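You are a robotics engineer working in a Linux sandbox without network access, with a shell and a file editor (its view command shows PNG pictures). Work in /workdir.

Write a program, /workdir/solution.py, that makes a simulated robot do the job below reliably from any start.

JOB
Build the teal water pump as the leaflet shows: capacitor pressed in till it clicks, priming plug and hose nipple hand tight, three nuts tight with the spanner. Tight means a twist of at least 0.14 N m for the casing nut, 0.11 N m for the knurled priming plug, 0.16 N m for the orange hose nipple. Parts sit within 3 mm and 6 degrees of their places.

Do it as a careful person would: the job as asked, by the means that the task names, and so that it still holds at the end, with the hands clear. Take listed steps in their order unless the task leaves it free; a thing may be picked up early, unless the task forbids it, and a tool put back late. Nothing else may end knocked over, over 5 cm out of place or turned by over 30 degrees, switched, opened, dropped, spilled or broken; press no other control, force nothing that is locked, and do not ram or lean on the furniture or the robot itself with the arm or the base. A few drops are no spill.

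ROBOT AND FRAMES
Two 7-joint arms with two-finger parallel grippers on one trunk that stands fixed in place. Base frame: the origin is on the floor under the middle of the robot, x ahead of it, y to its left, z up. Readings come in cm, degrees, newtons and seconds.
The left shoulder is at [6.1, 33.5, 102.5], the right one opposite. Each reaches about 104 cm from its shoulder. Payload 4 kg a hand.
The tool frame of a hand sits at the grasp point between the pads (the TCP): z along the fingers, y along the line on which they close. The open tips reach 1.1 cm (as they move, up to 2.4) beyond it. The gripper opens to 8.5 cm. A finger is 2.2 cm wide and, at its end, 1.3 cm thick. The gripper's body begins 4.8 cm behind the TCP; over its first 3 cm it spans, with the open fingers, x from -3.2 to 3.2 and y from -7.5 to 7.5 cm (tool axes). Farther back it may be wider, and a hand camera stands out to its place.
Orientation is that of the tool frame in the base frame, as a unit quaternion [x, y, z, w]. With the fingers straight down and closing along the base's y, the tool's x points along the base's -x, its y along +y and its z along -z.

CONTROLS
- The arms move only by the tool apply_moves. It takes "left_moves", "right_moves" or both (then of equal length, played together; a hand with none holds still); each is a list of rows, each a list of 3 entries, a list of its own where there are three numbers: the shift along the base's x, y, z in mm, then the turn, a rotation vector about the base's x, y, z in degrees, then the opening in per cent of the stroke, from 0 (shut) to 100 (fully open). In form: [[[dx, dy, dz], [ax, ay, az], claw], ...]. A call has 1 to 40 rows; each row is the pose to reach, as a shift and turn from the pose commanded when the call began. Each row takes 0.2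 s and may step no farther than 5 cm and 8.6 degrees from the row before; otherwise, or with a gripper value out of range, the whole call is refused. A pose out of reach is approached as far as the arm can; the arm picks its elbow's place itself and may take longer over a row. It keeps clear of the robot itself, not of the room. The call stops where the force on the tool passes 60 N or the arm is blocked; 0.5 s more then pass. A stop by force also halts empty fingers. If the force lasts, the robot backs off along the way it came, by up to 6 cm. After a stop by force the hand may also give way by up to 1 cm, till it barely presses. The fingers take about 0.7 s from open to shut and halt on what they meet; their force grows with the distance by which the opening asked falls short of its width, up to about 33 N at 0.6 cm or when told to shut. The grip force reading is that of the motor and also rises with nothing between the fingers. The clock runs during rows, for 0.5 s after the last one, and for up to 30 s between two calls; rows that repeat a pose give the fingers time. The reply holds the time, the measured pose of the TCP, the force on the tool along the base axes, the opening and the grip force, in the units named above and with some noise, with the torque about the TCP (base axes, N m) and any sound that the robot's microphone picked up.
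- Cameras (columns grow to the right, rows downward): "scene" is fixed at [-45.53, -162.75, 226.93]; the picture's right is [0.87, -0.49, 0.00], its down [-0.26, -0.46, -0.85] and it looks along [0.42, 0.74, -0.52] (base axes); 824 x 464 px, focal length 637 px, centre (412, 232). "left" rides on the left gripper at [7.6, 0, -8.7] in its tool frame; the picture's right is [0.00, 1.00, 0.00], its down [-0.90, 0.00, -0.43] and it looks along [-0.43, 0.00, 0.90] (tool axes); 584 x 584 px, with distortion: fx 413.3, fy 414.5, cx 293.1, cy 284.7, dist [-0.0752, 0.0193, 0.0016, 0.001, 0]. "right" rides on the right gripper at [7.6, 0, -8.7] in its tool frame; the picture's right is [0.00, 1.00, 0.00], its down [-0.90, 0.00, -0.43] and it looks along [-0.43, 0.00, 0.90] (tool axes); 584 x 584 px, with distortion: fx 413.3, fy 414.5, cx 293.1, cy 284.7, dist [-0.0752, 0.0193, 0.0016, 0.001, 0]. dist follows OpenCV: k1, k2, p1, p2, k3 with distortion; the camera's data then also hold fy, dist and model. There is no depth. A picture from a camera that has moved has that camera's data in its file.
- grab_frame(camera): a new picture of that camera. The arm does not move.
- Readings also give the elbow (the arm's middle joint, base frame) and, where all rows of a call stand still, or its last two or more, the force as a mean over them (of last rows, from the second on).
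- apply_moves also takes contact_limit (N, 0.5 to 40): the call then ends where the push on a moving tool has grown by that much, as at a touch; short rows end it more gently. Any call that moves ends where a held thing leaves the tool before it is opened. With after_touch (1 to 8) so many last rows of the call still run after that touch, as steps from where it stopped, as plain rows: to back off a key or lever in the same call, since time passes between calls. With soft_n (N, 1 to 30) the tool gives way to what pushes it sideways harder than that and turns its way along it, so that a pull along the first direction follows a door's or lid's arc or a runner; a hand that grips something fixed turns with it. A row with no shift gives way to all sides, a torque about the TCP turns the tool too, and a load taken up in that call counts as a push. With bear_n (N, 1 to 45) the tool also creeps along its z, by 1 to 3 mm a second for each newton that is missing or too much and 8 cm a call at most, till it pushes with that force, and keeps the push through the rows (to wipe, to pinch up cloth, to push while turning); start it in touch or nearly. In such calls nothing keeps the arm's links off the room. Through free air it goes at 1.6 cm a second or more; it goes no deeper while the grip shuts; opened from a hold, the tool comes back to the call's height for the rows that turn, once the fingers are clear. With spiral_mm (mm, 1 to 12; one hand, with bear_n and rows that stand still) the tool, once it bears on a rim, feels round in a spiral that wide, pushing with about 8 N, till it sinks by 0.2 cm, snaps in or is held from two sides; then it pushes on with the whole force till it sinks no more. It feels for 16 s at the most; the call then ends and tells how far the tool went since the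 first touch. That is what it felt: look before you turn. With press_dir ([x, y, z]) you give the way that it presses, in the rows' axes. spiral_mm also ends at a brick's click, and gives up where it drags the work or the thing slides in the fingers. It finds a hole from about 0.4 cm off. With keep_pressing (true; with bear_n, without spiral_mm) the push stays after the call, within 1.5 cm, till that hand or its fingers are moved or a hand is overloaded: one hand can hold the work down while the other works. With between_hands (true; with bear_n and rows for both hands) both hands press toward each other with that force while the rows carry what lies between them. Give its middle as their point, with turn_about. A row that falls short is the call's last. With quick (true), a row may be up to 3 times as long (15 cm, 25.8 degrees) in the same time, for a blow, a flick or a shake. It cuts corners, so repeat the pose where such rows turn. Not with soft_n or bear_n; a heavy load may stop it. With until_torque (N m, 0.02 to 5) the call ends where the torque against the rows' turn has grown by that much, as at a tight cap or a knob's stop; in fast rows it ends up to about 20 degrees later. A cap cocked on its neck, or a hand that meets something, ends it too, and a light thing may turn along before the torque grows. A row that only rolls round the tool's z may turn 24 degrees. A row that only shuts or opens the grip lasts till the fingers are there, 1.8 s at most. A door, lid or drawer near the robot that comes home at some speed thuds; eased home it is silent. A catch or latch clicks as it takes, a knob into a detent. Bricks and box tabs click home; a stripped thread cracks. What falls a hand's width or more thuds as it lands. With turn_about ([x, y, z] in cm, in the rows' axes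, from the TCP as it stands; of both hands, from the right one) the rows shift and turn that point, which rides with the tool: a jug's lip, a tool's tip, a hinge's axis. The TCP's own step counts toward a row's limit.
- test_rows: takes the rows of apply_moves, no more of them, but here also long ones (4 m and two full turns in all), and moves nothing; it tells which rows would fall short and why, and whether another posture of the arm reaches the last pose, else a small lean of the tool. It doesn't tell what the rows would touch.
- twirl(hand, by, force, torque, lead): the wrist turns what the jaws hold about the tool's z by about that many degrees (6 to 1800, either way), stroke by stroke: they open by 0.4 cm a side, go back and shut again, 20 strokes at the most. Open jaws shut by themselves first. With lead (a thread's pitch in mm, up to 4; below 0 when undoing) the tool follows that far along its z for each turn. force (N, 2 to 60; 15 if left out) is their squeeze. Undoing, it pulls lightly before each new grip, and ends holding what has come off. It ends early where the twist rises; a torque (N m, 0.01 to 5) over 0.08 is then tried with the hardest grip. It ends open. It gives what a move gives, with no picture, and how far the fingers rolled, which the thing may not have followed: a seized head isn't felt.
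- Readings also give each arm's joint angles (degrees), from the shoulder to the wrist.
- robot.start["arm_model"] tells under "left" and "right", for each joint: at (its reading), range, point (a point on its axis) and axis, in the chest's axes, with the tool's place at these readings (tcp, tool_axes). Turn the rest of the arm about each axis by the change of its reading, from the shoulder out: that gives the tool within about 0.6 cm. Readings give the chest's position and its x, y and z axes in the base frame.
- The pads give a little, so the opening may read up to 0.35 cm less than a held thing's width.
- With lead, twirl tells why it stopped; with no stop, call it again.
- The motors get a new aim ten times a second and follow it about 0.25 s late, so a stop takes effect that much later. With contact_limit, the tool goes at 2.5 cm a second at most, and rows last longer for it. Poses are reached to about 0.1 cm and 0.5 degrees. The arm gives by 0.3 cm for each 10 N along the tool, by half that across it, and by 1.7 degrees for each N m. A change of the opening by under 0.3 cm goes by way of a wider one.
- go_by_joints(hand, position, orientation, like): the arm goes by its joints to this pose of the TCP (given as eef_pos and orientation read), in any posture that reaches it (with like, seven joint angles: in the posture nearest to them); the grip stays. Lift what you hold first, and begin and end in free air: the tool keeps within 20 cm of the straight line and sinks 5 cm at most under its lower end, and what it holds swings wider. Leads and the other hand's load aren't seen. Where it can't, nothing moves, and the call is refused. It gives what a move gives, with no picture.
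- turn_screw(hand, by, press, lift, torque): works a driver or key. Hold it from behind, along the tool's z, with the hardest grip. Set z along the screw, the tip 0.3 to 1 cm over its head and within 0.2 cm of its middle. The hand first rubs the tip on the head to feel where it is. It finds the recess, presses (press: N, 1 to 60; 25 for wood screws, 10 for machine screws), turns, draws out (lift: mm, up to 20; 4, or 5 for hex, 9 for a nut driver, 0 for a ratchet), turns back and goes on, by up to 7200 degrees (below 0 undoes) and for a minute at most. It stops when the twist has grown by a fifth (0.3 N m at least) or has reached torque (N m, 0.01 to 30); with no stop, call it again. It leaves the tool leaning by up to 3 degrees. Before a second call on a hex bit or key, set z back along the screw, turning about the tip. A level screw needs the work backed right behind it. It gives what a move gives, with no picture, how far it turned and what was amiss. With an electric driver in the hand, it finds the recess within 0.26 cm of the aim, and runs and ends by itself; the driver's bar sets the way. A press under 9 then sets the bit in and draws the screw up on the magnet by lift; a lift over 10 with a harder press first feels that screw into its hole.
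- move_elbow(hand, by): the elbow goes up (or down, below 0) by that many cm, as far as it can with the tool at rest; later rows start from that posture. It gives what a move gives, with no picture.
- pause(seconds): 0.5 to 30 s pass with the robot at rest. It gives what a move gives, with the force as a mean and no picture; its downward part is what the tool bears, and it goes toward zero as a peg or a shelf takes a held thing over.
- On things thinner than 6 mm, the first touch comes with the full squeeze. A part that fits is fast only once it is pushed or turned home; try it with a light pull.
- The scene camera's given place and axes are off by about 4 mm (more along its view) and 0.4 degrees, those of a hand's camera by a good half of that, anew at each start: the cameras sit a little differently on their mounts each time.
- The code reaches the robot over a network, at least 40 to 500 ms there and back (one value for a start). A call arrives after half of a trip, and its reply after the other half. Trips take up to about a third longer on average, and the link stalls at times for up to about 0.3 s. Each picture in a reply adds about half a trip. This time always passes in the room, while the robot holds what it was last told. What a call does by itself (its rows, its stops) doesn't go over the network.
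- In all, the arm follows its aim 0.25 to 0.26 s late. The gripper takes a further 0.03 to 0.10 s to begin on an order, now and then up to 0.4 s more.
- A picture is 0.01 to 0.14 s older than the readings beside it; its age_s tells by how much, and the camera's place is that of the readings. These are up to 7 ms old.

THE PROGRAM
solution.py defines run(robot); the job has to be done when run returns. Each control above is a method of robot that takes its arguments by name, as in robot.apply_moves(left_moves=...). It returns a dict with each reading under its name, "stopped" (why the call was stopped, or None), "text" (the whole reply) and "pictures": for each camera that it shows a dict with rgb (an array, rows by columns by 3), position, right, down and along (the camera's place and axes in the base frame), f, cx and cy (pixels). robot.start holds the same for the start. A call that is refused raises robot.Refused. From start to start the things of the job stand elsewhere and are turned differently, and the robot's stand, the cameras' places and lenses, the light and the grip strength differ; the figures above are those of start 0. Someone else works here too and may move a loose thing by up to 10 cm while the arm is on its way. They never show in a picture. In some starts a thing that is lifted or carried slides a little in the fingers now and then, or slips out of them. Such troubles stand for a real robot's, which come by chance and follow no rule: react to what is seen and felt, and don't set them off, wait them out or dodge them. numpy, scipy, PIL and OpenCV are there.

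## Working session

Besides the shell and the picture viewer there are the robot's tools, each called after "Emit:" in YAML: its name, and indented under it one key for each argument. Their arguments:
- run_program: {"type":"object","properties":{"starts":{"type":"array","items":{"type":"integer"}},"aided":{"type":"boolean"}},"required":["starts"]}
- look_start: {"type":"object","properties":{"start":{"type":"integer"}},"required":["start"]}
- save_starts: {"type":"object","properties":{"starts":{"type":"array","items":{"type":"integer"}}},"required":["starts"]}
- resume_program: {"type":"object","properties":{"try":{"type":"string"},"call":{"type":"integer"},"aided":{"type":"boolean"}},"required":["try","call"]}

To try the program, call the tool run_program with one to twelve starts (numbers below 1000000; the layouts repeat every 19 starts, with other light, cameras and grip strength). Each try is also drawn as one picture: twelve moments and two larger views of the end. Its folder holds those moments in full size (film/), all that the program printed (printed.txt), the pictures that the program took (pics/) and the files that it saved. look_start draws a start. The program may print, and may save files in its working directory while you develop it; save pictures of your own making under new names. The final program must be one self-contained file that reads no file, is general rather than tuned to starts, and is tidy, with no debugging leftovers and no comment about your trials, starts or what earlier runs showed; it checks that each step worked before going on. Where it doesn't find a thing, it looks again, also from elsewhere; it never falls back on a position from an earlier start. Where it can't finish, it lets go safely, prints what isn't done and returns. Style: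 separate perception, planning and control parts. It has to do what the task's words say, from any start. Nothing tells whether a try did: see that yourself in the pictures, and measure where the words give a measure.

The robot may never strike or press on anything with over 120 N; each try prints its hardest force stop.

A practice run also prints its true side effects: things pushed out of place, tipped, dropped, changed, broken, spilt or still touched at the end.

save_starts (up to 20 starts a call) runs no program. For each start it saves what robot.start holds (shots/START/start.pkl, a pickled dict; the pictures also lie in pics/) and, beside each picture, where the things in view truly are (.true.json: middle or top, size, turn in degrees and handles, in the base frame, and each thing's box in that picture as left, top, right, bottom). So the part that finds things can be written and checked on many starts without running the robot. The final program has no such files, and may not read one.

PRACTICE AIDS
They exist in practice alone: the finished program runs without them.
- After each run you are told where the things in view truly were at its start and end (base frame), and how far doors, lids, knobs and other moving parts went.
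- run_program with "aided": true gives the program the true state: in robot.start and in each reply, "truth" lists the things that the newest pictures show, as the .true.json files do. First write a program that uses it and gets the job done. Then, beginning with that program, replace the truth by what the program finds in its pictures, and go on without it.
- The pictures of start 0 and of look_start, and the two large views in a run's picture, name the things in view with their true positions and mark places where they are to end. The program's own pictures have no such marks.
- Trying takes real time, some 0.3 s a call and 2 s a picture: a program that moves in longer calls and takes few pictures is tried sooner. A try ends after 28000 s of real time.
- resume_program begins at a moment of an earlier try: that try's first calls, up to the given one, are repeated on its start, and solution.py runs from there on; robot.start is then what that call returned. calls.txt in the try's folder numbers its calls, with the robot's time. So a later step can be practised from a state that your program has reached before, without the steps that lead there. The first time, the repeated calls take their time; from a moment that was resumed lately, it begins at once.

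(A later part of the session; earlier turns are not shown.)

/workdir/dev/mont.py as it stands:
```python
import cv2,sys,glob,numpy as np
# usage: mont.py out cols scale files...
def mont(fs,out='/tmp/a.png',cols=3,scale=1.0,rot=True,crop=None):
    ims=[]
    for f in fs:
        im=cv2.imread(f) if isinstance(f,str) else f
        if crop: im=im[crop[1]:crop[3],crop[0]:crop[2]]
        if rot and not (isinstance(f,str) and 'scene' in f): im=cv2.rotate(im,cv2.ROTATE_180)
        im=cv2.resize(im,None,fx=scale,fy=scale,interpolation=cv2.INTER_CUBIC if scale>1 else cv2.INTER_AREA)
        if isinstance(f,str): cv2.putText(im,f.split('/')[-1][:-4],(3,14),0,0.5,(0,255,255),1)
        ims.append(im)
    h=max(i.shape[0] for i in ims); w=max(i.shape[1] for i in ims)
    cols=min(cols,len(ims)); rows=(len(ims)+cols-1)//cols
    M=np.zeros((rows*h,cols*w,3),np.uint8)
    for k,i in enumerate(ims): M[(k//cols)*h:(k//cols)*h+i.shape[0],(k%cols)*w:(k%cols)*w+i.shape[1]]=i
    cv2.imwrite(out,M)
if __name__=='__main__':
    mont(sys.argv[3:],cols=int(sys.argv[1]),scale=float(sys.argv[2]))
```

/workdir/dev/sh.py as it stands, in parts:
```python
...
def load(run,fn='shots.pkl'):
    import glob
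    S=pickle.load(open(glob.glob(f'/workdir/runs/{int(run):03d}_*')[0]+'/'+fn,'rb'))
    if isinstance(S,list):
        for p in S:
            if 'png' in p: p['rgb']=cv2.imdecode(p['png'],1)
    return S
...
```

```bash
cd /workdir; cat dev/src/50_arm.py; cat dev/hooks.py; cat dev/x.py | head -60
```

```text
# ======================================================================================
# Control
# ======================================================================================

STROKE = 8.5
ELBOW_ROOM = 8.0


class Arm:
    """The left arm, moved by absolute poses."""

    def __init__(self, robot):
        self.robot = robot
        self.kinematics = Kinematics(robot.start["arm_model"]["left"],
                                     np.array(robot.start["chest position"]))
        self.mount = np.eye(4)
        self.opening = STROKE
        self.heard = ""
        self.load = 0.0
        self.read(robot.start)
        self.aim = self.pose

    def read(self, reply):
        self.reply = reply
        self.pose = frame(reply["left_eef_pos"], Rotation.from_quat(reply["left_orientation"]).as_matrix())
        self.width = reply["left_width"]
        self.angles = np.array(reply["left_joint angles"])
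        self.force = np.array(reply["left_force"])
        self.torque = np.array(reply["left_wrist_torque"])
        self.stopped = reply["stopped"]
        self.heard += reply["text"]
        return self.stopped

    def call(self, control, goal=None, **arguments):
        """Runs a control, keeps track of the commanded pose, and notices a lost load."""
        stopped = self.read(getattr(self.robot, control)(**arguments))
        if goal is not None and stopped and "row's line" in stopped:
            way = goal[:3, 3] - self.aim[:3, 3]
            share = (self.pose - self.aim)[:3, 3] @ way / max(way @ way, 1e-9)
            self.aim = between(self.aim, goal, np.clip(share, 0, 1))
        elif goal is not None and not stopped and np.linalg.norm((goal - self.pose)[:3, 3]) < 1.0:
            self.aim = goal
        elif control != "pause":
            self.aim = self.pose
        if self.load and (self.width < 0.6 * self.load or "left the tool" in (stopped or "")):
            self.load = 0.0
            raise Dropped("it slipped out of the fingers")
        return stopped

    def play(self, steps, **options):
        """Runs rows given as (shift, turn, opening) from the commanded pose."""
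        rows = [[[float(v) for v in np.multiply(shift, 10)], [float(v) for v in rotation],
                 float(np.clip(100 * opening / STROKE, 0, 100))] for shift, rotation, opening in steps]
        poses = [frame(self.aim[:3, 3] + shift,
                       Rotation.from_rotvec(rotation, degrees=True).as_matrix() @ self.aim[:3, :3])
                 for shift, rotation, _ in steps]
        room = max(ELBOW_ROOM, self.kinematics.elbow_swing(self.angles, []) + 2)
        if self.kinematics.elbow_swing(self.angles, poses) > room:
            raise Failed("the elbow would swing out too far")
        self.opening = steps[-1][2]
        return self.call("apply_moves", poses[-1], left_moves=rows, **options)

    def step(self, shift=(0, 0, 0), rotation=(0, 0, 0), pace=3.0, spin=6.0, hold=0, opening=None, **options):
        """Shifts and turns the hand in a straight line, by at most pace and spin a row."""
        shift, rotation = np.array(shift, float), np.array(rotation, float)
        opening = self.opening if opening is None else opening
        count = int(np.ceil(max(np.linalg.norm(shift) / pace, np.linalg.norm(rotation) / spin, 1e-6)))
        count = min(count, 40 - hold)
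        shares = [min(1, (k + 1) / count) for k in range(count + hold)]
        return self.play([(shift * s, rotation * s, opening) for s in shares], **options)

    def move(self, pose, **options):
        return self.step(pose[:3, 3] - self.aim[:3, 3], turn_between(self.aim, pose), **options)

    def follow(self, waypoints, **options):
        """Runs through (pose, opening) pairs, one to a row."""
        return self.play([(pose[:3, 3] - self.aim[:3, 3], turn_between(self.aim, pose), opening)
                          for pose, opening in waypoints], **options)

    def settle(self, pose, within=0.04, tries=6):
        """Moves to a pose and works off the error that the joints' friction leaves."""
        self.move(pose, pace=1.5, hold=3)
        for _ in range(tries):
            miss, twist = pose[:3, 3] - self.pose[:3, 3], turn_between(self.pose, pose)
            if self.stopped or (np.linalg.norm(miss * [1, 1, 0.5]) < within and np.linalg.norm(twist) < 0.4):
                break
            self.step(0.6 * miss, twist if np.linalg.norm(twist) > 0.3 else 0 * twist, hold=3)

    def swing(self, pose, ahead=()):
        """Goes to a pose in free air by the joints, which also renews the posture."""
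        angles = self.kinematics.posture(pose, ahead)
        if angles is None:
            raise Failed("a place is out of the arm's reach")
        if self.call("go_by_joints", pose, hand="left", position=pose[:3, 3].tolist(), like=angles.tolist(),
                     orientation=Rotation.from_matrix(pose[:3, :3]).as_quat().tolist()):
            raise Failed("the arm met something on its way")

    def travel(self, pose, clear, ahead=()):
        """Goes up to the clear height, across, and down to the pose."""
        def aloft(at):
            return self.kinematics.within_reach(raised(at, max(0.0, clear - at[2, 3])))

        if self.pose[2, 3] < clear - 0.5:
            self.move(aloft(self.pose))
        self.swing(aloft(pose), [pose, *ahead])
        if np.linalg.norm(self.pose[:3, 3] - pose[:3, 3]) > 0.3:
            self.move(pose)
        if self.stopped:
            raise Failed("the hand met something on its way")

    def lower(self, depth, force, pace=0.1):
        """Goes straight down; tells whether it touched something."""
        return self.step(-UP * depth, pace=pace, contact_limit=force)

    def grip(self, opening):
        self.load = 0.0
        self.step(opening=opening, hold=1)
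        return self.width

    def twist(self, centre):
        """The torque with which the hand turns a thing clockwise about an upright axis."""
        return float(self.torque[2] + np.cross(self.pose[:3, 3] - centre, self.force)[2] / 100)

    def wait(self, seconds=0.5):
        self.call("pause", seconds=seconds)

    def look(self):
        self.wait()
        picture = self.robot.grab_frame(camera="left")["pictures"]["left"]
        return View(picture, self.pose, self.width, self.mount)


# ---------------------------------------------------------------- dev hooks
import pickle, time as _time, os as _os, traceback as _tb
DEV = dict(n=0, shots=[], verbose=True, t0=_time.time())
def fmt(p): return f"({p[0,3]:.2f},{p[1,3]:.2f},{p[2,3]:.2f}) y{yaw_of(p):.1f} l{lean_of(p):.1f}"
_LOG=open('log.txt','w')
def log(*a):
    print(*a,file=_LOG,flush=True)
def say(*a):
    print(*a); log(*a)
class Spy:
    def __init__(s, robot): s.r = robot; s.start = robot.start; s.Refused = robot.Refused
    def __getattr__(s, name):
        f = getattr(s.r, name)
        def g(**kw):
            r = f(**kw); DEV['n'] += 1
            if name == 'grab_frame':
                p = dict(r['pictures'][kw['camera']]); l = DEV['last']
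                p.update(tcp=l['left_eef_pos'], quat=l['left_orientation'], width=l['left_width'], tag=str(DEV['n']), truth=r.get('truth'))
                p['png']=cv2.imencode('.jpg',p.pop('rgb'),[1,97])[1]
                DEV['shots'].append(p); log(f"#{DEV['n']} picture {len(DEV['shots'])-1}")
                if DEV.get('truth') and r.get('truth'): log('   T', '; '.join(f"{t['name'].split()[-1]} {t['centre']} y{t.get('yaw')} t{t.get('tilt')}" for t in (r['truth']['things'] if isinstance(r['truth'],dict) else r['truth']) if any(k in t['name'] for k in DEV['truth'])))
            elif 'left_eef_pos' in r:
                DEV['last'] = r
                if name=='pause' and not DEV.get('pauses'): return r
                extra = ' | '.join(l for l in r['text'].split('\n') if not l.startswith(('t:', 'left_', 'right_', 'chest', 'left joints', 'truth','stops so far','hardest')))
                R = Rotation.from_quat(r['left_orientation']).as_matrix()
                o = {k: v for k, v in kw.items() if k not in ('left_moves', 'position', 'orientation', 'like', 'hand')}
                last=kw['left_moves'][-1] if 'left_moves' in kw else None
                cmd=f"[{len(kw['left_moves'])}] {np.round(last[0],1).tolist()} r{np.linalg.norm(last[1]):.1f} c{last[2]:.0f}" if last else ''
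                log(f"#{DEV['n']} {name[:5]} {cmd} {o or ''} t{r['t']} R{_time.time()-DEV['t0']:.0f} -> {r['left_eef_pos']} y{bearing_of(R[:,0]):.1f} l{np.degrees(np.arccos(np.clip(-R[2,2],-1,1))):.1f} F{r['left_force']} T{r['left_wrist_torque']} w{r['left_width']} g{r['left_grip_force']} q3,4={r['left_joint angles'][2]:.0f},{r['left_joint angles'][3]:.0f} e{r['left_elbow'][1]:.0f} {extra}".replace(', ',','))
            return r
        return g
def _state(job):
    a=job.arm
    return dict(job={k:v for k,v in job.__dict__.items() if k not in ('arm','views')}, kin=a.kinematics.__dict__, mount=a.mount, opening=a.opening, aim=a.aim, n=DEV['n'])
def checkpoint(job, name):
    pickle.dump(_state(job), open(f'ck_{name}.pkl', 'wb')); say(f"CHECKPOINT {name} call {DEV['n']} t{DEV['last']['t']} real {_time.time()-DEV['t0']:.0f}")
def restore(robot, fn, n=None):
    st = pickle.load(open(fn, 'rb')); DEV['n'] = n or st['n']
    if n: st.pop('aim')
    arm = Arm.__new__(Arm); arm.robot = robot; arm.kinematics = Kinematics.__new__(Kinematics); arm.kinematics.__dict__.update(st['kin'])
    arm.mount = st['mount']; arm.opening = st['opening']; arm.heard = ''
    arm.read(robot.start if 'left_eef_pos' in robot.start else robot.pause(seconds=0.5))
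    arm.aim=st.get('aim',arm.pose)
    job = Job.__new__(Job); job.arm = arm; job.__dict__.update(st['job']); return job
def dev_run(robot, body):
    spy = Spy(robot); DEV['last'] = robot.start
    try: body(spy)
    except Exception: say(_tb.format_exc())
    finally:
        pickle.dump(DEV['shots'], open('shots.pkl', 'wb')); say('real', round(_time.time()-DEV['t0']), 'calls', DEV['n'])
def rel(t): return f"p{np.round(t[:3,3],2)} r{np.round(turn_between(np.eye(4),t),1)}"
def spot(job,part,P,r=1.5):
    v=job.arm.look(); f=detect([v],part,P[2,3],(P[0,3]-r,P[0,3]+r,P[1,3]-r,P[1,3]+r),count=3)
    if not f or f[0][1]<0.35:
        f=detect([v],part,P[2,3],(P[0,3]-11,P[0,3]+11,P[1,3]-11,P[1,3]+11),count=5); say('MOVED?')
    say('  spot',part.name,fmt(f[0][0]),round(f[0][1],2)); return f[0][0]
def pick(job,part,yaw,clear=95,off=(0,0,0),lift=5,P=None,tilt=None):
    a=job.arm; G=GRIPS[part.name]; P=job.where[part.name] if P is None else P
    gp=lambda P: G.pose(P[:3,3]+off,yaw(P) if callable(yaw) else yaw,tilt)
    a.travel(raised(gp(P),4+max(0,part.height-G.low)),clear); a.grip(min(8.5,G.width+G.spare))
    for k in range(3):
        Q=spot(job,part,P); d=gap(P,Q); P=Q
        if d<0.5: break
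        a.move(raised(gp(P),4+max(0,part.height-G.low)))
    a.move(raised(gp(P),1),pace=1.5); a.settle(gp(P),0.06); a.grip(0)
    held=inverse(a.pose)@P
    a.step(UP*lift,pace=1.0)
    return inhand(job,part,held)
def inhand(job,part,held,spread=(.3,.3,.15,4,4,0)):
    a=job.arm; v=a.look(); P=a.pose@held
    sp=list(spread); sp[5]=5 if part.period else 0
    Q,s=refine([v],part.outline,P,sp,pull=0.01)
    say('  inhand',part.name,'d',np.round(Q[:3,3]-P[:3,3],2),np.round(turn_between(P,Q),1),round(s,2),'prior score',agreement([v],part.outline,P).round(2),'w',a.width)
    return held,inverse(a.pose)@Q
def pump(job,outline,v=None):
    v=v or job.arm.look(); H,s=refine([v],outline,job.where['housing'],(.4,.4,0,0,0,3)); say('  pump',fmt(H),round(s,2)); job.where['housing']=H; return H
def drag(job,x,y,yaw,clear=95,outline=HOUSING.outline):
    a=job.arm; H=job.where['housing']; G=GRIPS['cup']; gp=lambda H:G.pose(place(H,CUP*[1,1,0]),yaw_of(H))
    a.travel(gp(H)@frame((0,0,-7)),clear); a.grip(G.width+G.spare); H=pump(job,outline)
    a.move(gp(H),pace=1.5); a.grip(0); T=upright((x,y,H[2,3]),yaw)
    a.move(gp(T),pace=0.5,spin=3,hold=2); a.grip(G.width+G.spare); a.move(a.aim@frame((0,0,-7))); job.where['housing']=T; return pump(job,outline)
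def lower(job,dz,limit=8,pace=0.12):
    a=job.arm; z0=a.pose[2,3]; a.step(-UP*dz,pace=pace,contact_limit=limit); say(f'  lowered {z0-a.pose[2,3]:.2f} of {dz:.2f} F{a.force}',(a.stopped or '')[:40]); return a.stopped
def run(robot): dev_run(robot, body)
def shaft(job,H,v=None,z=3.0):
    v=v or job.arm.look(); P,s=refine([v],SHAFT_END,H@frame(UP*z),(.3,.3,0,0,0,15)); say('  shaft',fmt(inverse(H)@P),round(s,2)); return P
RIM=HOUSING_RIM+STUDS
def over(job,part,held,z,outline,clear=96,off=(0,0,0),yaw=0):
    a=job.arm; H=job.where['housing']; T=H@upright(UP*z+off,yaw)@inverse(held)
    L=turned(shifted(T,(-7,0,2)),-15,T[:3,3]+(-7,0,2),(0,1,0)) if lean_of(T)>170 else shifted(T,(-5,0,2))
    a.travel(L,clear); v=a.look(); H=pump(job,outline,v)
    P=a.pose@held; Q,s=refine([v],part.outline,P,(.3,.3,.1,2,2,4 if part.period else 0),pull=0.01); h2=inverse(a.pose)@Q
    say('  inhand',part.name,rel(inverse(held)@h2),round(s,2))
    return H,h2
def down(job,H,h,*dzs):
    a=job.arm
    for dz in dzs:
        lower(job,dz,6); say('   ',fmt(inverse(H)@a.pose@h))
        if a.stopped: break
    lower(job,0.8,12,0.06); say('   ',fmt(inverse(H)@a.pose@h))
def seat(job,part,H,z,v=None):
    v=v or job.arm.look(); P,s=refine([v],part.outline,H@frame(UP*z),(.3,.3,.5,2,2,2 if part.period else 0),pull=0.005); say('  seat',part.name,fmt(inverse(H)@P),round(s,2))
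def overview(job):
    a=job.arm; a.travel(view_pose(job.where['housing'][:3,3]+UP*13,19),96); return a.look()
TOP=STUDS+SHIELD.outline.moved(frame(UP*10.8))
FULL=STUDS+CASING.outline.moved(frame(UP*12.58))
def stud(H,ang,z=0): return place(H,polar(5.6,ang,z))
def arc(pose,c,a0,a1,n,op,dz=0): return [(raised(turned(pose,a0+(a1-a0)*(k+1)/n,c),dz*(k+1)/n),op) for k in range(n)]
def twist(a,c): return a.torque[2]+np.cross(a.pose[:3,3]-c,a.force)[2]/100
```

```bash
cd /workdir; cat dev/src/60_job.py
```

```text
# ======================================================================================
# The job
# ======================================================================================

BENCH_GUESS = 74.0
WORK_AREA = (46.0, 91.0, -4.0, 62.0)
LEVEL_VIEWS = ((54, 42, 36, 0, 25), (70, 44, 36, 0, 25), (68, 14, 36, 0, 25), (52, 14, 32, 0, 25))
SLANTED_VIEWS = ((66, 24, 37, -65, 15), (60, 30, 37, 0, 0), (66, 30, 37, 60, 15), (76, 32, 34, 0, 55))
LOOSE = (HOUSING, CASING, SHIELD, GASKET, IMPELLER, ROTOR, SPANNER, BEARING, NIPPLE, CAPACITOR, SEAL, PLUG)
SURE = 0.45                 # an outline's score that proves a find
LIKELY = 0.3                # the score that confirms a thing where it is expected


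@dataclass
class Thing:
    """A loose part: where it was last seen lying and, while it is carried, its pose in the hand."""
    part: Part
    pose: np.ndarray = None
    held: np.ndarray = None


class Job:
    def __init__(self, robot):
        self.arm = Arm(robot)
        self.bench = BENCH_GUESS
        self.things = [Thing(part) for part in (*LOOSE, NUT, NUT, NUT)]
        self.pump = None
        self.crown = (HOUSING, 0.0)     # the uppermost big part of the pump, and the height of its foot
        self.height = ROTOR.rest + ROTOR.height
        self.carried = None
        self.nut_yaws = {}

    # ---------------------------------------------------------------- finding things

    def thing(self, part):
        return next(thing for thing in self.things if thing.part is part)

    def clear(self, hang=2.6):
        """The height at which the tool passes over everything with so much hanging below it."""
        return self.bench + self.height + 1.5 + hang

    def sweep(self, stations):
        views = []
        for x, y, distance, yaw, tilt in stations:
            pose = view_pose(np.array([x, y, self.bench]), distance, yaw, tilt)
            self.arm.travel(self.arm.kinematics.within_reach(pose), self.clear())
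            views.append(self.arm.look())
        return views

    def taken(self, thing):
        places = [(other.pose, other.part.radius) for other in self.things
                  if other is not thing and other.pose is not None]
        return places + ([] if self.pump is None else [(self.pump, 5.0)])

    def survey(self):
        """Calibrates the camera and finds the bench and the parts on it."""
        arm = self.arm
        arm.robot.go_by_joints(hand="right", position=[37, -35, 108], orientation=[0, 1, 0, 0])
        level = self.sweep(LEVEL_VIEWS)
        arm.mount = calibrate(level + self.sweep(SLANTED_VIEWS))
        for view in level:
            view.correct(arm.mount)
        heights = []
        for thing in self.things:
            found = detect(level, thing.part, self.bench + thing.part.rest, WORK_AREA, self.taken(thing), rise=0.3)
            if found and found[0][1] > SURE:
                thing.pose = found[0][0]
                heights.append(thing.pose[2, 3] - thing.part.rest)
        if not heights:
            raise Failed("no part of the pump is to be seen")
        self.bench = float(np.median(heights))
        for thing in self.things:
            if thing.pose is not None:
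                thing.pose[2, 3] = self.bench + thing.part.rest
        housing = self.thing(HOUSING)
        if housing.pose is None:
            self.search(housing)
        self.pump = housing.pose
        self.things.remove(housing)

    def find_in(self, views, thing, area):
        """Looks for a thing on its holder and on the bare bench."""
        found = [item for rest in {thing.part.rest, 0.0}
                 for item in detect(views, thing.part, self.bench + rest, area, self.taken(thing))]
        pose, score = max(found, key=lambda item: item[1], default=(None, 0.0))
        if score > SURE:
            thing.pose = pose
        return score > SURE

    def search(self, thing):
        """Looks for a thing all over the bench, from above and then from the sides."""
        self.arm.grip(STROKE)
        for stations in (LEVEL_VIEWS, SLANTED_VIEWS):
            if self.find_in(self.sweep(stations), thing, WORK_AREA):
                return
        raise Failed(f"the {thing.part.name} is not to be found")

    def spot(self, thing):
        """Looks at a thing from close by; tells whether it still lies where it was."""
        view, was = self.arm.look(), thing.pose
        found = detect([view], thing.part, was[2, 3], around(was, 1.0), count=2)
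        if found and found[0][1] > LIKELY:
            pose = found[0][0]
            if thing.part.period:
                pose = upright(pose[:3, 3], yaw_of(was) + wrap(yaw_of(pose) - yaw_of(was), thing.part.period))
            thing.pose = pose
            return gap(pose, was) < 0.6
        if not self.find_in([view], thing, around(was, 12.0)):
            self.search(thing)
        return False

    def landmarks(self):
        part, height = self.crown
        return part.outline if part is HOUSING else STUDS + part.outline.moved(frame(UP * height))

    def sight_pump(self, view):
        """Renews the pump's pose from a picture; if it isn't where it was, finds it anew."""
        pose, score = refine([view], self.landmarks(), self.pump, (0.4, 0.4, 0, 0, 0, 3))
        if score < LIKELY:
            self.find_pump()
            raise Failed("the pump was not where it had been")
        self.pump = pose

    def find_pump(self):
        part, height = self.crown
        arm = self.arm
        for yaw, distance in ((0, 22), (-30, 28), (30, 28)):
            pose = view_pose(self.pump[:3, 3] + UP * self.height, distance, yaw)
            arm.travel(arm.kinematics.within_reach(pose), self.clear(self.hang()))
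            view = arm.look()
            found = detect([view], part, self.bench + height, around(self.pump, 13.0), count=3)
            if found and found[0][1] > LIKELY:
                options = [upright(found[0][0][:3, 3] - UP * height, yaw_of(found[0][0]) + a)
                           for a in np.arange(0, 360, part.period)]
                pose = min(options, key=lambda option: abs(wrap(yaw_of(option) - yaw_of(self.pump))))
                self.pump = refine([view], self.landmarks(), pose, (0.3, 0.3, 0, 0, 0, 2))[0]
                return
        raise Failed("the pump is not to be found")

    def overview(self):
        """A picture of the pump from straight above, between the open fingers."""
        pose = view_pose(self.pump[:3, 3] + UP * self.height, 17, yaw_of(self.pump) / 2)
        self.arm.travel(pose, self.clear())
        self.arm.grip(STROKE)
        return self.arm.look()

    # ---------------------------------------------------------------- handling

    def hang(self):
        """How far below the tool point the fingers or their load reach."""
        return max(2.6, -(self.arm.pose[:3, :3] @ self.carried.held[:3, 3])[2]) if self.carried else 2.6

    def fetch(self, thing, grip, goal=None):
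        """Takes a thing up from where it lies."""
        arm, part = self.arm, thing.part
        if thing.pose is None:
            self.search(thing)
        for _ in range(4):
            yaw, tilt = choose_grasp(arm.kinematics, grip, thing.pose, goal, part.period)
            grasp = grip.pose(thing.pose[:3, 3], yaw, tilt)
            hover = arm.kinematics.within_reach(raised(grasp, 3.5 + max(0.0, part.height - grip.low)))
            arm.travel(hover, self.clear(), [grasp])
            arm.grip(grip.width + grip.spare)
            if self.spot(thing):
                break
        else:
            raise Failed("it doesn't stay where it is seen")
        if grip.period:
            yaw = min(grip.yaws(thing.pose), key=lambda option: abs(wrap(option - yaw)))
        if not part.period:
            thing.pose = upright(thing.pose[:3, 3], yaw - grip.yaw)
        grasp = grip.pose(thing.pose[:3, 3], yaw, tilt)
        arm.move(raised(grasp, max(0.0, part.height - grip.low) + 0.8))
        if arm.stopped or arm.move(raised(grasp, 0.3), pace=0.5, contact_limit=10):
            raise Failed("the fingers met something")
        arm.settle(grasp, 0.06, 3)
        if abs(arm.grip(0.0) - grip.width) > 0.4:
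            arm.grip(grip.width + grip.spare)
            raise Failed("the fingers did not close on it")
        thing.held, self.carried, arm.load = inverse(arm.pose) @ thing.pose, thing, arm.width
        arm.step(UP * 3.0, pace=1.0)

    def check_hold(self, view):
        thing = self.carried
        held, score = in_hand(view, thing.part, thing.held)
        if score > 0.2:
            thing.held = held

    def holding(self, pose):
        """The hand's pose that gives the carried thing this pose."""
        return pose @ inverse(self.carried.held)

    def foot_height(self):
        """Of the carried thing, over the bench."""
        return (self.arm.pose @ self.carried.held)[2, 3] - self.bench

    def release(self):
        self.carried = None
        self.arm.grip(self.arm.width + 0.7)

    def withdraw(self):
        """Takes the hand straight up, off whatever it is at."""
        arm = self.arm
        rise = np.clip(self.clear(self.hang()) - arm.pose[2, 3], 0.0, 25.0)
        if rise > 0.5:
            arm.move(arm.kinematics.within_reach(raised(arm.aim, min(rise, 4.0))), pace=1.5)

    def put_back(self):
        """Sets the carried thing down where it was taken from."""
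        arm, thing = self.arm, self.carried
        arm.travel(self.holding(raised(thing.pose, 3.0)), self.clear(self.hang()))
        self.check_hold(arm.look())
        arm.settle(self.holding(raised(thing.pose, 1.2)), 0.06, 3)
        arm.lower(1.2 if thing.part is SPANNER else 1.5, 5)
        self.release()
        self.withdraw()

    def attempt(self, label, action, *arguments, tries=4):
        """Runs a step, and again after a mishap."""
        for _ in range(tries):
            try:
                return action(*arguments)
            except (Failed, self.arm.robot.Refused) as trouble:
                print(f"{label}: {trouble}")
                if isinstance(trouble, Dropped):
                    self.carried.pose, self.carried = None, None
                self.withdraw()
        raise Failed(label)

    # ---------------------------------------------------------------- moving the pump

    def tow(self, goal):
        """Draws the pump by its cup to where the hand can work on it from straight above."""
        arm = self.arm
        for _ in range(5):
            if stands_at(self.pump, goal):
                return
            if self.carried:
                self.put_back()
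            route = tow_path(self.pump, goal)
            lag = np.clip(-0.15 * (yaw_of(self.pump) + yaw_of(route[-1])), -15, 15)

            def at_cup(pump):
                return CUP_GRIP.pose(place(pump, CUP * [1, 1, 0]), yaw_of(pump) + lag)

            back = frame((0, 0, -7))
            arm.travel(at_cup(self.pump) @ back, self.clear(), [at_cup(p) for p in (self.pump, *route[::4], route[-1])])
            arm.grip(CUP_GRIP.width + CUP_GRIP.spare)
            self.sight_pump(arm.look())
            route = tow_path(self.pump, goal)
            if arm.move(at_cup(self.pump), pace=0.5, contact_limit=10):
                raise Failed("the fingers met something at the cup")
            if abs(arm.grip(0.0) - CUP_GRIP.width) < 0.4:
                arm.follow([(at_cup(pump), 0.0) for pump in route + route[-1:] * 2])
                self.pump = route[-1]
            arm.grip(CUP_GRIP.width + CUP_GRIP.spare)
            arm.move(arm.aim @ back)
            self.find_pump()
        raise Failed("the pump doesn't follow to its working place")

    # ---------------------------------------------------------------- stacking

    def bring(self, seat, yaw):
        """Carries a part over its seat; gives its pose there for a height of its foot."""
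        arm, part = self.arm, seat.part

        def above(height):
            return self.pump @ upright([*seat.foot[:2], height], yaw)

        if part.period:
            yaw += part.period * round(wrap(yaw_of(arm.pose @ self.carried.held) - yaw_of(above(0))) / part.period)
        passing = self.height + 0.8
        hover = self.holding(above(passing))
        arm.travel(standoff(hover, 5.0 + part.radius), self.clear(self.hang()),
                   [hover, self.holding(above(seat.foot[2]))])
        view = arm.look()
        self.sight_pump(view)
        self.check_hold(view)
        arm.move(self.holding(above(passing)))
        self.check_hold(arm.look())
        return above

    def set_on(self, seat, above, depth):
        """Lowers the carried part onto the pump until its foot is at a height."""
        arm = self.arm
        arm.move(self.holding(above(seat.entry + 1.0)), pace=1.5)
        arm.settle(self.holding(above(seat.entry + 0.25)), 0.05, 4)
        if seat.let_go:
            return
        if self.foot_height() > depth + 1.2:
            arm.lower(self.foot_height() - depth - 0.7, 6, 0.2)
        for force in (6, 12):
            arm.lower(self.foot_height() - depth + 0.6, force, 0.08)
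            if self.foot_height() < depth + 0.3:
                return
        arm.move(self.holding(above(self.height + 0.8)), pace=0.8)
        raise Failed("it stops short of its seat")

    def confirm(self, seat):
        """Looks whether a part sits in its place."""
        view = self.overview()
        spin = 3 if seat.part.period else 0
        expected = self.pump @ frame(seat.foot)
        if seat.part.period:
            expected = best_yaw([view], seat.part.outline, expected, min(seat.part.period, 60))
        pose, score = refine([view], seat.part.outline, expected, (0.3, 0.3, 0.5, 2, 2, spin), 0.005)
        if score < LIKELY or gap(pose, expected) > 0.3 or pose[2, 3] > expected[2, 3] + 0.4 or lean_of(pose) > 5:
            raise Failed("it is not seen in its place")
        return view

    def shaft_yaw(self):
        """The turn of the shaft's flat in the housing, seen against the black seal."""
        views = []
        for side in (3.2, -3.2):
            self.arm.travel(view_pose(place(self.pump, [0, side, SHAFT_TOP]), 14.5), self.bench + SHAFT_TOP + 2.5)
            views.append(self.arm.look())
        pose = best_yaw(views, SHAFT_END, self.pump @ frame(ROTOR_SEAT.foot), 360, 0.03)
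        pose = refine(views, SHAFT_END, pose, (0.15, 0.15, 0, 0, 0, 12))[0]
        return wrap(yaw_of(pose) - yaw_of(self.pump))

    def stack(self, seat, station):
        """Puts one part of the stack into its place."""
        arm, part = self.arm, seat.part
        thing = self.thing(part)
        self.tow(station)
        if not self.carried:
            if part is IMPELLER:
                self.key = self.shaft_yaw()
                self.find_flat(thing)
            self.fetch(thing, seat.grip, self.pump @ frame(seat.foot))
        above = self.bring(seat, self.key if part is IMPELLER else 0.0)
        arm.heard = ""
        self.set_on(seat, above, seat.foot[2])
        if part is CAPACITOR:
            self.press_home()
        self.release()
        self.height = max(self.height, seat.foot[2] + part.height)
        if part in (SHIELD, CASING):
            self.crown = (part, seat.foot[2])
        self.withdraw()
        self.sight_pump(self.confirm(seat))
        self.things.remove(thing)

    def find_flat(self, thing):
        """Looks straight down the impeller's bore for its flat."""
        for _ in range(3):
            self.arm.travel(view_pose(thing.pose[:3, 3] + UP * 1.5, 15.5), self.clear())
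            if self.spot(thing):
                thing.pose = with_flat_found(self.arm.look(), thing.pose)
                return
        raise Failed("it doesn't stay where it is seen")

    def press_home(self):
        """Presses the capacitor on until its catch is heard."""
        for force in (9, 13, 0):
            if "snap" in self.arm.heard or "click" in self.arm.heard:
                return
            if force:
                self.arm.lower(0.8, force, 0.05)
        raise Failed("no click was heard")

    # ---------------------------------------------------------------- nuts

    def stud(self, angle, height=0.0):
        return place(self.pump, polar(STUD_CIRCLE, angle, height))

    def sight_stud(self, view, angle):
        """The middle of a stud's end."""
        pose, score = refine([view], STUD_END, frame(self.stud(angle, STUD_TOP)), (0.2, 0.2, 0, 0, 0, 0), 0.02)
        return pose[:3, 3] if score > SURE else self.stud(angle, STUD_TOP)

    def start_nut(self, angle):
        """Sets a nut on a stud and runs it down with the fingers until it just bears."""
        arm, thing = self.arm, self.thing(NUT)
        self.tow(SCREWING_PLACE)
        outward = wrap(yaw_of(self.pump) + angle)
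        middle = wrap(outward, 180)
        side = 1 if abs(outward) < 90 else -1
        if not self.carried:
            self.fetch(thing, Grip(1.3, 0.1, spare=1.0, offset=(side * NUT_OFFSET, 0), period=60))
        axes = hand_axes(middle + NUT_STROKE / 2)

        def over(point):
            return frame(point - axes @ thing.held[:3, 3], axes)

        low = over(self.stud(angle, NUT_SEAT))
        arm.travel(standoff(over(self.stud(angle, self.height + 0.5)), 2.0), self.clear(),
                   [low, turned(low, -NUT_STROKE, low[:3, 3])])
        self.sight_pump(arm.look())
        arm.move(over(self.stud(angle, self.height + 0.5)))
        arm.move(over(self.stud(angle, STUD_TOP + 2.0)))
        view = arm.look()
        self.check_hold(view)
        arm.settle(over(self.sight_stud(view, angle) + UP * 0.2), 0.035, 5)
        arm.lower(1.1, 3, 0.05)
        if self.foot_height() > STUD_TOP - 0.3:
            raise Failed("it doesn't go over the stud")
        self.run_down(angle, place(arm.pose, thing.held[:3, 3]))
        self.things.remove(thing)
        self.withdraw()

    def run_down(self, angle, centre):
        """Turns the nut in the fingers down stroke by stroke, gripping it anew each time."""
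        arm = self.arm
        shut, loose = 0.9, 1.9
        top, room = raised(arm.aim, -0.05), self.foot_height() - NUT_SEAT
        self.carried, arm.load = None, 0.0

        def start(stroke):
            return raised(top, -min(stroke * NUT_LEAD, room - 0.1))

        def regrip(stroke, turned_by=NUT_STROKE):
            return ([(turned(start(stroke), -turned_by, centre), loose)]
                    + arc(start(stroke), centre, -turned_by, 0, 3, loose) + [(start(stroke), shut)])

        stroke = 0
        while stroke < 54:
            if 2 <= stroke < 26:
                rows = []
                for stroke in range(stroke, stroke + 4):
                    rows += arc(start(stroke), centre, 0, -NUT_STROKE, 3, shut) + regrip(stroke)
                if arm.follow(rows, quick=True):
                    raise Failed("the fingers met something beside the nut")
            else:
                if self.turn_until_firm(start(stroke), centre, shut):
                    if stroke < 2:
                        raise Failed("it binds on the thread")
                    self.nut_yaws[angle] = yaw_of(arm.pose)
                    arm.grip(loose)
                    return
                arm.follow(regrip(stroke), quick=True)
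            if abs(arm.width - 1.3) > 0.3:
                raise Failed("it is no longer between the fingers")
            stroke += 1
        raise Failed("it doesn't take the thread")

    def turn_until_firm(self, start, centre, opening):
        """One stroke on a nut; tells whether it has met resistance twice in a row."""
        arm = self.arm
        for _ in range(2):
            done = -wrap(yaw_of(arm.aim) - yaw_of(start))
            rows = 1 + int((NUT_STROKE - done) / 7.6)
            if not arm.follow(arc(start, centre, -done, -NUT_STROKE, rows, opening), until_torque=0.06):
                return False
            arm.grip(1.6)
            arm.grip(opening)
        return True

    def ring_on(self, angle, first, last):
        """Sets the spanner's ring round a nut; gives the nut's axis."""
        arm, thing = self.arm, self.carried

        def over(centre, height, handle):
            return self.holding(upright([*centre[:2], self.bench + height], handle))

        def handle_for(yaw):
            return first + 4 - (first + 4 - yaw) % 30

        centre, handle = self.stud(angle), handle_for(self.nut_yaws[angle])
        hover = over(centre, STUD_TOP + 0.3, handle)
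        if gap(arm.pose @ thing.held, frame(centre)) > 1.0:
            arm.travel(hover, self.clear(), [over(centre, NUT_SEAT, a) for a in (handle, last)])
        else:
            arm.move(hover, spin=8)
        for _ in range(5):
            view = arm.look()
            ring_pose, centre, nut_yaw = sight_ring(view, arm.pose @ thing.held, self.stud(angle, STUD_TOP), handle)
            thing.held = inverse(view.tool) @ ring_pose
            miss = (centre - ring_pose[:3, 3]) * [1, 1, 0]
            askew = wrap(nut_yaw - yaw_of(ring_pose), 30)
            if np.linalg.norm(miss) < 0.05 and abs(askew) < 1.5:
                break
            handle = yaw_of(ring_pose) + askew
            arm.move(shifted(turned(arm.aim, askew, ring_pose[:3, 3]), 0.8 * miss), hold=3)
        for wiggle in (0, 4, -8, 12, -16):
            arm.move(turned(arm.aim, wiggle, centre))
            arm.step(-UP * (self.foot_height() - 14.1), pace=0.2, hold=1)
            for _ in range(2):
                arm.wait()
                if pitching(arm) > 0.1:
                    break
                arm.step(-UP * 0.2, pace=0.1, hold=1)
            else:
                return centre
            arm.step(UP * (14.5 - self.foot_height()), pace=0.3)
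        raise Failed("the ring doesn't go on")

    def tighten(self, angle):
        """Turns a nut with the spanner until it holds the twist; tells how far it turned."""
        arm = self.arm
        self.tow(SCREWING_PLACE)
        if not self.carried:
            self.fetch(self.thing(SPANNER), SPANNER_GRIP)
            self.check_hold(arm.look())
        first, last = spanner_sweep(arm.kinematics, self.pump, angle)
        total = 0.0
        for _ in range(8):
            centre, tight = self.ring_on(angle, first, last), False
            while not tight and wrap(yaw_of(arm.aim @ self.carried.held) - last) > 2:
                arm.follow(arc(arm.aim, centre, 0, -3, 2, 0.0))
                total += 3
                arm.wait(0.6)
                tight = arm.twist(centre) > NUT_TWIST
            self.nut_yaws[angle] = yaw_of(arm.pose @ self.carried.held) + 3
            arm.follow(arc(arm.aim, centre, 0, 3, 1, 0.0))
            arm.step(UP * (STUD_TOP + 0.3 - self.foot_height()), pace=0.4)
            if tight:
                self.withdraw()
                return total
        raise Failed("it doesn't get tight")

    # ---------------------------------------------------------------- fittings

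    def screw_in(self, seat):
        """Sets a fitting into its port and turns it hand tight."""
        arm, thing = self.arm, self.thing(seat.part)
        self.tow(SCREWING_PLACE)
        if not self.carried:
            self.fetch(thing, seat.grip)
        self.set_on(seat, self.bring(seat, 0.0), seat.entry - 0.4)
        self.carried, arm.load = None, 0.0
        rolled = 0.0
        for _ in range(4):
            arm.call("twirl", hand="left", by=1440, force=15, torque=seat.twist, lead=10 * FITTING_LEAD)
            arm.opening = arm.width
            if "rose to the torque" in arm.reply["text"]:
                break
        else:
            raise Failed("it doesn't get tight")
        self.height = max(self.height, seat.foot[2] + seat.part.height)
        self.withdraw()
        self.sight_pump(self.confirm(seat))
        self.things.remove(thing)

    # ---------------------------------------------------------------- the whole

    def steps(self):
        yield "finding the parts", self.survey
        for seat in (CAPACITOR_SEAT, ROTOR_SEAT, BEARING_SEAT, SHIELD_SEAT, GASKET_SEAT, SEAL_SEAT, IMPELLER_SEAT):
            yield f"fitting the {seat.part.name}", self.stack, seat, STACKING_PLACE
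        yield "fitting the casing", self.stack, CASING_SEAT, SCREWING_PLACE
        for number, angle in enumerate(STUD_ANGLES, 1):
            yield f"running down nut {number}", self.start_nut, angle
        for again in ("", " again"):
            for number, angle in enumerate(STUD_ANGLES, 1):
                yield f"tightening nut {number}{again}", self.tighten, angle
        yield "putting the spanner back", self.put_back
        for seat in (PLUG_SEAT, NIPPLE_SEAT):
            yield f"screwing in the {seat.part.name}", self.screw_in, seat


def pitching(arm):
    return float(-arm.torque @ arm.pose[:3, 1])


def sight_ring(view, ring_pose, stud, handle):
    ring_pose = refine([view], SPANNER_RING, ring_pose, (0.15, 0.15, 0.1, 0, 0, 0), 0.01)[0]
    end, score = refine([view], STUD_END, frame(stud), (0.25, 0.25, 0, 0, 0, 0))
    nut = upright(end[:3, 3] - UP * (STUD_TOP - NUT_SEAT), handle)
    nut = best_yaw([view], hexagon(1.3, 0.58), nut, 60, 0.0)
    return ring_pose, end[:3, 3], yaw_of(nut)
```

```bash
cd /workdir; cat dev/lg.sh dev/sh.py dev/pt.py; ls runs; ls runs/023_start1; python3 - <<'E'
import json,glob
for s in range(19):
    fs=glob.glob(f'shots/{s}/pics/*scene*.true.json')
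    t=json.load(open(fs[0]))
    th=t['things'] if isinstance(t,dict) else t
    if s==0:
        for x in th: print(x)
    print(s,[ (x['name'].split()[-1],x.get('yaw')) for x in th if any(k in x['name'] for k in ('impeller','rotor','spanner','capac','shield','board','casing')) and 'nut' not in x['name']])
E
```

```text
#!/bin/bash
# lg.sh [pattern_from] : show last run's log
d=$(ls -d /workdir/runs/* | tail -1); echo $d
sed -n "/${1:-.}/,\$p" $d/log.txt | sed 's/stopped in row/row/g; s/(left hand)//g; s/the commanded pose is now the measured one/CMD=MEAS/g' | cut -c1-${2:-330}
import pickle,sys,cv2,numpy as np
sys.path.insert(0,'/workdir/dev')
from mont import mont
def load(run,fn='shots.pkl'):
    import glob
    S=pickle.load(open(glob.glob(f'/workdir/runs/{int(run):03d}_*')[0]+'/'+fn,'rb'))
    if isinstance(S,list):
        for p in S:
            if 'png' in p: p['rgb']=cv2.imdecode(p['png'],1)
    return S
if __name__=='__main__':
    S=load(sys.argv[1]); cols=int(sys.argv[2]); sc=float(sys.argv[3])
    idx=[int(i) for i in sys.argv[4].split(',')] if len(sys.argv)>4 else range(len(S))
    crop=[int(i) for i in sys.argv[5].split(',')] if len(sys.argv)>5 else None
    ims=[]
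    for i in idx:
        im=cv2.cvtColor(S[i]['rgb'],cv2.COLOR_RGB2BGR).copy()
        if crop: im=im[crop[1]:crop[3],crop[0]:crop[2]].copy()
        cv2.putText(im,f"{i} {S[i]['tag']}",(3,14),0,0.5,(0,255,255),1); ims.append(im)
    mont(ims,cols=cols,scale=sc,rot=False)
# load the program's modules for offline use
import glob,sys,pickle,time
sys.path.insert(0,'/workdir/dev')
from mont import mont
from sh import load
exec(''.join(open(f).read() for f in sorted(glob.glob('/workdir/dev/src/*.py'))))
def mkview(p,mount=np.eye(4)): 
    v=View(p,frame(p['tcp'],Rotation.from_quat(p['quat']).as_matrix()),p['width'],mount); v.tag=p.get('tag'); v.truth=p.get('truth'); return v
def overlay(v,items,scale=2,crop=None,mask=False):
    im=cv2.cvtColor(v.rgb,cv2.COLOR_RGB2BGR).copy()
    if mask: im[cv2.morphologyEx(v.clear,cv2.MORPH_GRADIENT,np.ones((2,2)))>0]=(255,0,255)
    im=cv2.resize(im,None,fx=scale,fy=scale,interpolation=cv2.INTER_CUBIC); allp=[]
    for o,pose in items:
        P,_=o.seen_from(place(inverse(pose),v.eye)); uv=(v.project(place(pose,P))+.5)*scale-.5; allp.append(uv)
        for u in uv: cv2.circle(im,tuple(np.round(u*4).astype(int)),4,(0,255,0),-1,cv2.LINE_AA,2)
    if crop:
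        c=(np.vstack(allp).min(0)+np.vstack(allp).max(0))/2; im=cv2.getRectSubPix(im,(crop,crop),(float(int(c[0])),float(int(c[1]))))
    return im
def fmt(p): return f"({p[0,3]:.2f},{p[1,3]:.2f},{p[2,3]:.2f}) yaw {yaw_of(p):.1f} lean {lean_of(p):.1f}"
002_start0
003_start0
004_start0
005_start0
006_start0
007_start0
008_start0
009_start0
010_start0
011_start0
012_start0
013_start0
014_start0
015_start0
016_start0
017_start0
018_start0
019_start0
020_start0
021_start0
022_start0
023_start1
023_start2
023_start3
023_start4
023_start5
023_start6
calls.txt
ck_survey.pkl
film
film.png
log.txt
pics
printed.txt
shots.pkl
solution.py
{'name': 'teal pump housing', 'centre': [74.6, 29.9, 81.4], 'size': [11.6, 16.0, 14.9], 'yaw': -90.0, 'tilt': 0, 'foot_top_z': [74.0, 88.9], 'box': [420, 225, 454, 265]}
{'name': 'pump rotor', 'centre': [80.2, 56.5, 82.3], 'size': [4.4, 4.4, 13.4], 'yaw': -95.0, 'tilt': 0, 'foot_top_z': [75.6, 89.0], 'box': [413, 199, 422, 224]}
{'name': 'pump bearing', 'centre': [57.4, 43.0, 75.5], 'size': [3.2, 3.2, 1.0], 'yaw': -96.0, 'tilt': 0, 'foot_top_z': [75.0, 76.0], 'box': [383, 250, 391, 255]}
{'name': 'end shield', 'centre': [74.0, 43.7, 75.3], 'size': [11.8, 11.4, 2.6], 'yaw': -87.0, 'tilt': 0, 'foot_top_z': [74.0, 76.6], 'box': [404, 236, 428, 252]}
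{'name': 'red gasket', 'centre': [58.3, 52.1, 76.1], 'size': [9.0, 9.0, 0.2], 'yaw': -96.0, 'tilt': 0, 'foot_top_z': [76.0, 76.2], 'box': [374, 235, 390, 246]}
{'name': 'shaft seal', 'centre': [56.8, 37.0, 75.7], 'size': [2.4, 2.4, 1.4], 'yaw': -96.0, 'tilt': 0, 'foot_top_z': [75.0, 76.4]}
{'name': 'brass impeller', 'centre': [56.1, 30.0, 75.7], 'size': [5.8, 5.8, 1.5], 'yaw': -96.0, 'tilt': 0, 'foot_top_z': [75.0, 76.5], 'box': [392, 264, 406, 273]}
{'name': 'teal pump casing', 'centre': [80.5, 14.8, 77.1], 'size': [13.3, 11.2, 6.2], 'yaw': -101.0, 'tilt': 0, 'foot_top_z': [74.0, 80.2], 'box': [452, 258, 482, 282]}
{'name': 'pump capacitor', 'centre': [68.5, 6.2, 78.7], 'size': [3.0, 3.0, 5.8], 'yaw': -90.0, 'tilt': 0, 'foot_top_z': [75.8, 81.6], 'box': [451, 275, 459, 291]}
{'name': 'casing nut', 'centre': [60.9, 19.8, 75.5], 'size': [1.3, 1.5, 0.6], 'yaw': -82.0, 'tilt': 0, 'foot_top_z': [75.2, 75.8]}
{'name': 'casing nut', 'centre': [61.5, 15.3, 75.5], 'size': [1.3, 1.5, 0.6], 'yaw': -82.0, 'tilt': 0, 'foot_top_z': [75.2, 75.8]}
{'name': 'casing nut', 'centre': [62.1, 10.8, 75.5], 'size': [1.3, 1.5, 0.6], 'yaw': -82.0, 'tilt': 0, 'foot_top_z': [75.2, 75.8]}
{'name': 'knurled priming plug', 'centre': [68.5, 19.9, 76.1], 'size': [2.2, 2.2, 2.2], 'yaw': -90.0, 'tilt': 0, 'foot_top_z': [75.0, 77.2]}
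{'name': 'orange hose nipple', 'centre': [68.5, 13.5, 77.2], 'size': [3.3, 3.3, 4.7], 'yaw': -90.0, 'tilt': 0, 'foot_top_z': [74.9, 79.6], 'box': [441, 271, 449, 282]}
{'name': 'pump parts board', 'centre': [57.3, 42.2, 75.0], 'size': [30.0, 9.6, 2.0], 'yaw': -96.0, 'tilt': 0, 'foot_top_z': [74.0, 76.0], 'box': [374, 235, 412, 277]}
{'name': 'spanner', 'centre': [55.3, 9.4, 75.8], 'size': [17.4, 3.0, 0.9], 'yaw': -92.0, 'tilt': 2, 'foot_top_z': [75.3, 76.3], 'handles': [[55.3, 9.3, 75.8]], 'box': [410, 282, 435, 308]}
0 [('rotor', -95.0), ('shield', -87.0), ('impeller', -96.0), ('casing', -101.0), ('capacitor', -90.0), ('board', -96.0), ('spanner', -92.0)]
1 [('rotor', -82.0), ('shield', -92.0), ('impeller', -87.0), ('casing', -94.0), ('capacitor', -89.0), ('board', -87.0)]
2 [('rotor', -123.0), ('shield', -95.0), ('impeller', -89.0), ('casing', -70.0), ('capacitor', -90.0), ('board', -89.0)]
3 [('rotor', -83.0), ('shield', -90.0), ('impeller', -93.0), ('casing', -77.0), ('capacitor', -86.0), ('board', -93.0), ('spanner', -95.0)]
4 [('rotor', -71.0), ('shield', -90.0), ('impeller', -88.0), ('casing', -77.0), ('capacitor', -93.0), ('board', -88.0), ('rest', -71.0)]
5 [('rotor', -98.0), ('shield', -90.0), ('impeller', -90.0), ('casing', -81.0), ('capacitor', -83.0), ('board', -90.0), ('spanner', -99.0), ('rest', -99.0)]
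6 [('rotor', -63.0), ('shield', -90.0), ('impeller', -89.0), ('casing', -87.0), ('capacitor', -93.0), ('board', -89.0)]
7 [('rotor', -70.0), ('shield', -87.0), ('impeller', -88.0), ('casing', -107.0), ('capacitor', -81.0), ('spanner', -81.0), ('rest', -81.0)]
8 [('rotor', -107.0), ('shield', -113.0), ('impeller', -94.0), ('casing', -82.0), ('capacitor', -83.0), ('board', -94.0), ('spanner', -92.0)]
9 [('rotor', -93.0), ('shield', -90.0), ('impeller', -94.0), ('casing', -101.0), ('capacitor', -83.0), ('board', -94.0), ('rest', -93.0)]
10 [('rotor', -118.0), ('shield', -90.0), ('impeller', -98.0), ('casing', -96.0), ('capacitor', -88.0), ('spanner', -106.0), ('rest', -106.0)]
11 [('rotor', -98.0), ('shield', -93.0), ('impeller', -90.0), ('casing', -99.0), ('capacitor', -87.0), ('board', -90.0)]
12 [('rotor', -92.0), ('shield', -91.0), ('impeller', -86.0), ('casing', -66.0), ('capacitor', -86.0), ('spanner', -84.0), ('board', -86.0)]
13 [('rotor', -80.0), ('shield', -90.0), ('impeller', -91.0), ('casing', -83.0), ('capacitor', -78.0), ('board', -91.0), ('spanner', -96.0)]
14 [('rotor', -81.0), ('shield', -88.0), ('impeller', -90.0), ('casing', -68.0), ('capacitor', -94.0), ('spanner', -87.0), ('board', -90.0)]
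15 [('rotor', -93.0), ('shield', -90.0), ('impeller', -91.0), ('casing', -88.0), ('capacitor', -92.0), ('board', -91.0)]
16 [('rotor', -98.0), ('shield', -90.0), ('impeller', -88.0), ('casing', -80.0), ('capacitor', -91.0), ('board', -88.0), ('spanner', -88.0)]
17 [('rotor', -96.0), ('shield', -95.0), ('impeller', -94.0), ('casing', -73.0), ('capacitor', -83.0), ('board', -94.0)]
18 [('rotor', -95.0), ('shield', -93.0), ('impeller', -90.0), ('casing', -80.0), ('capacitor', -86.0), ('board', -90.0), ('spanner', -96.0)]
```

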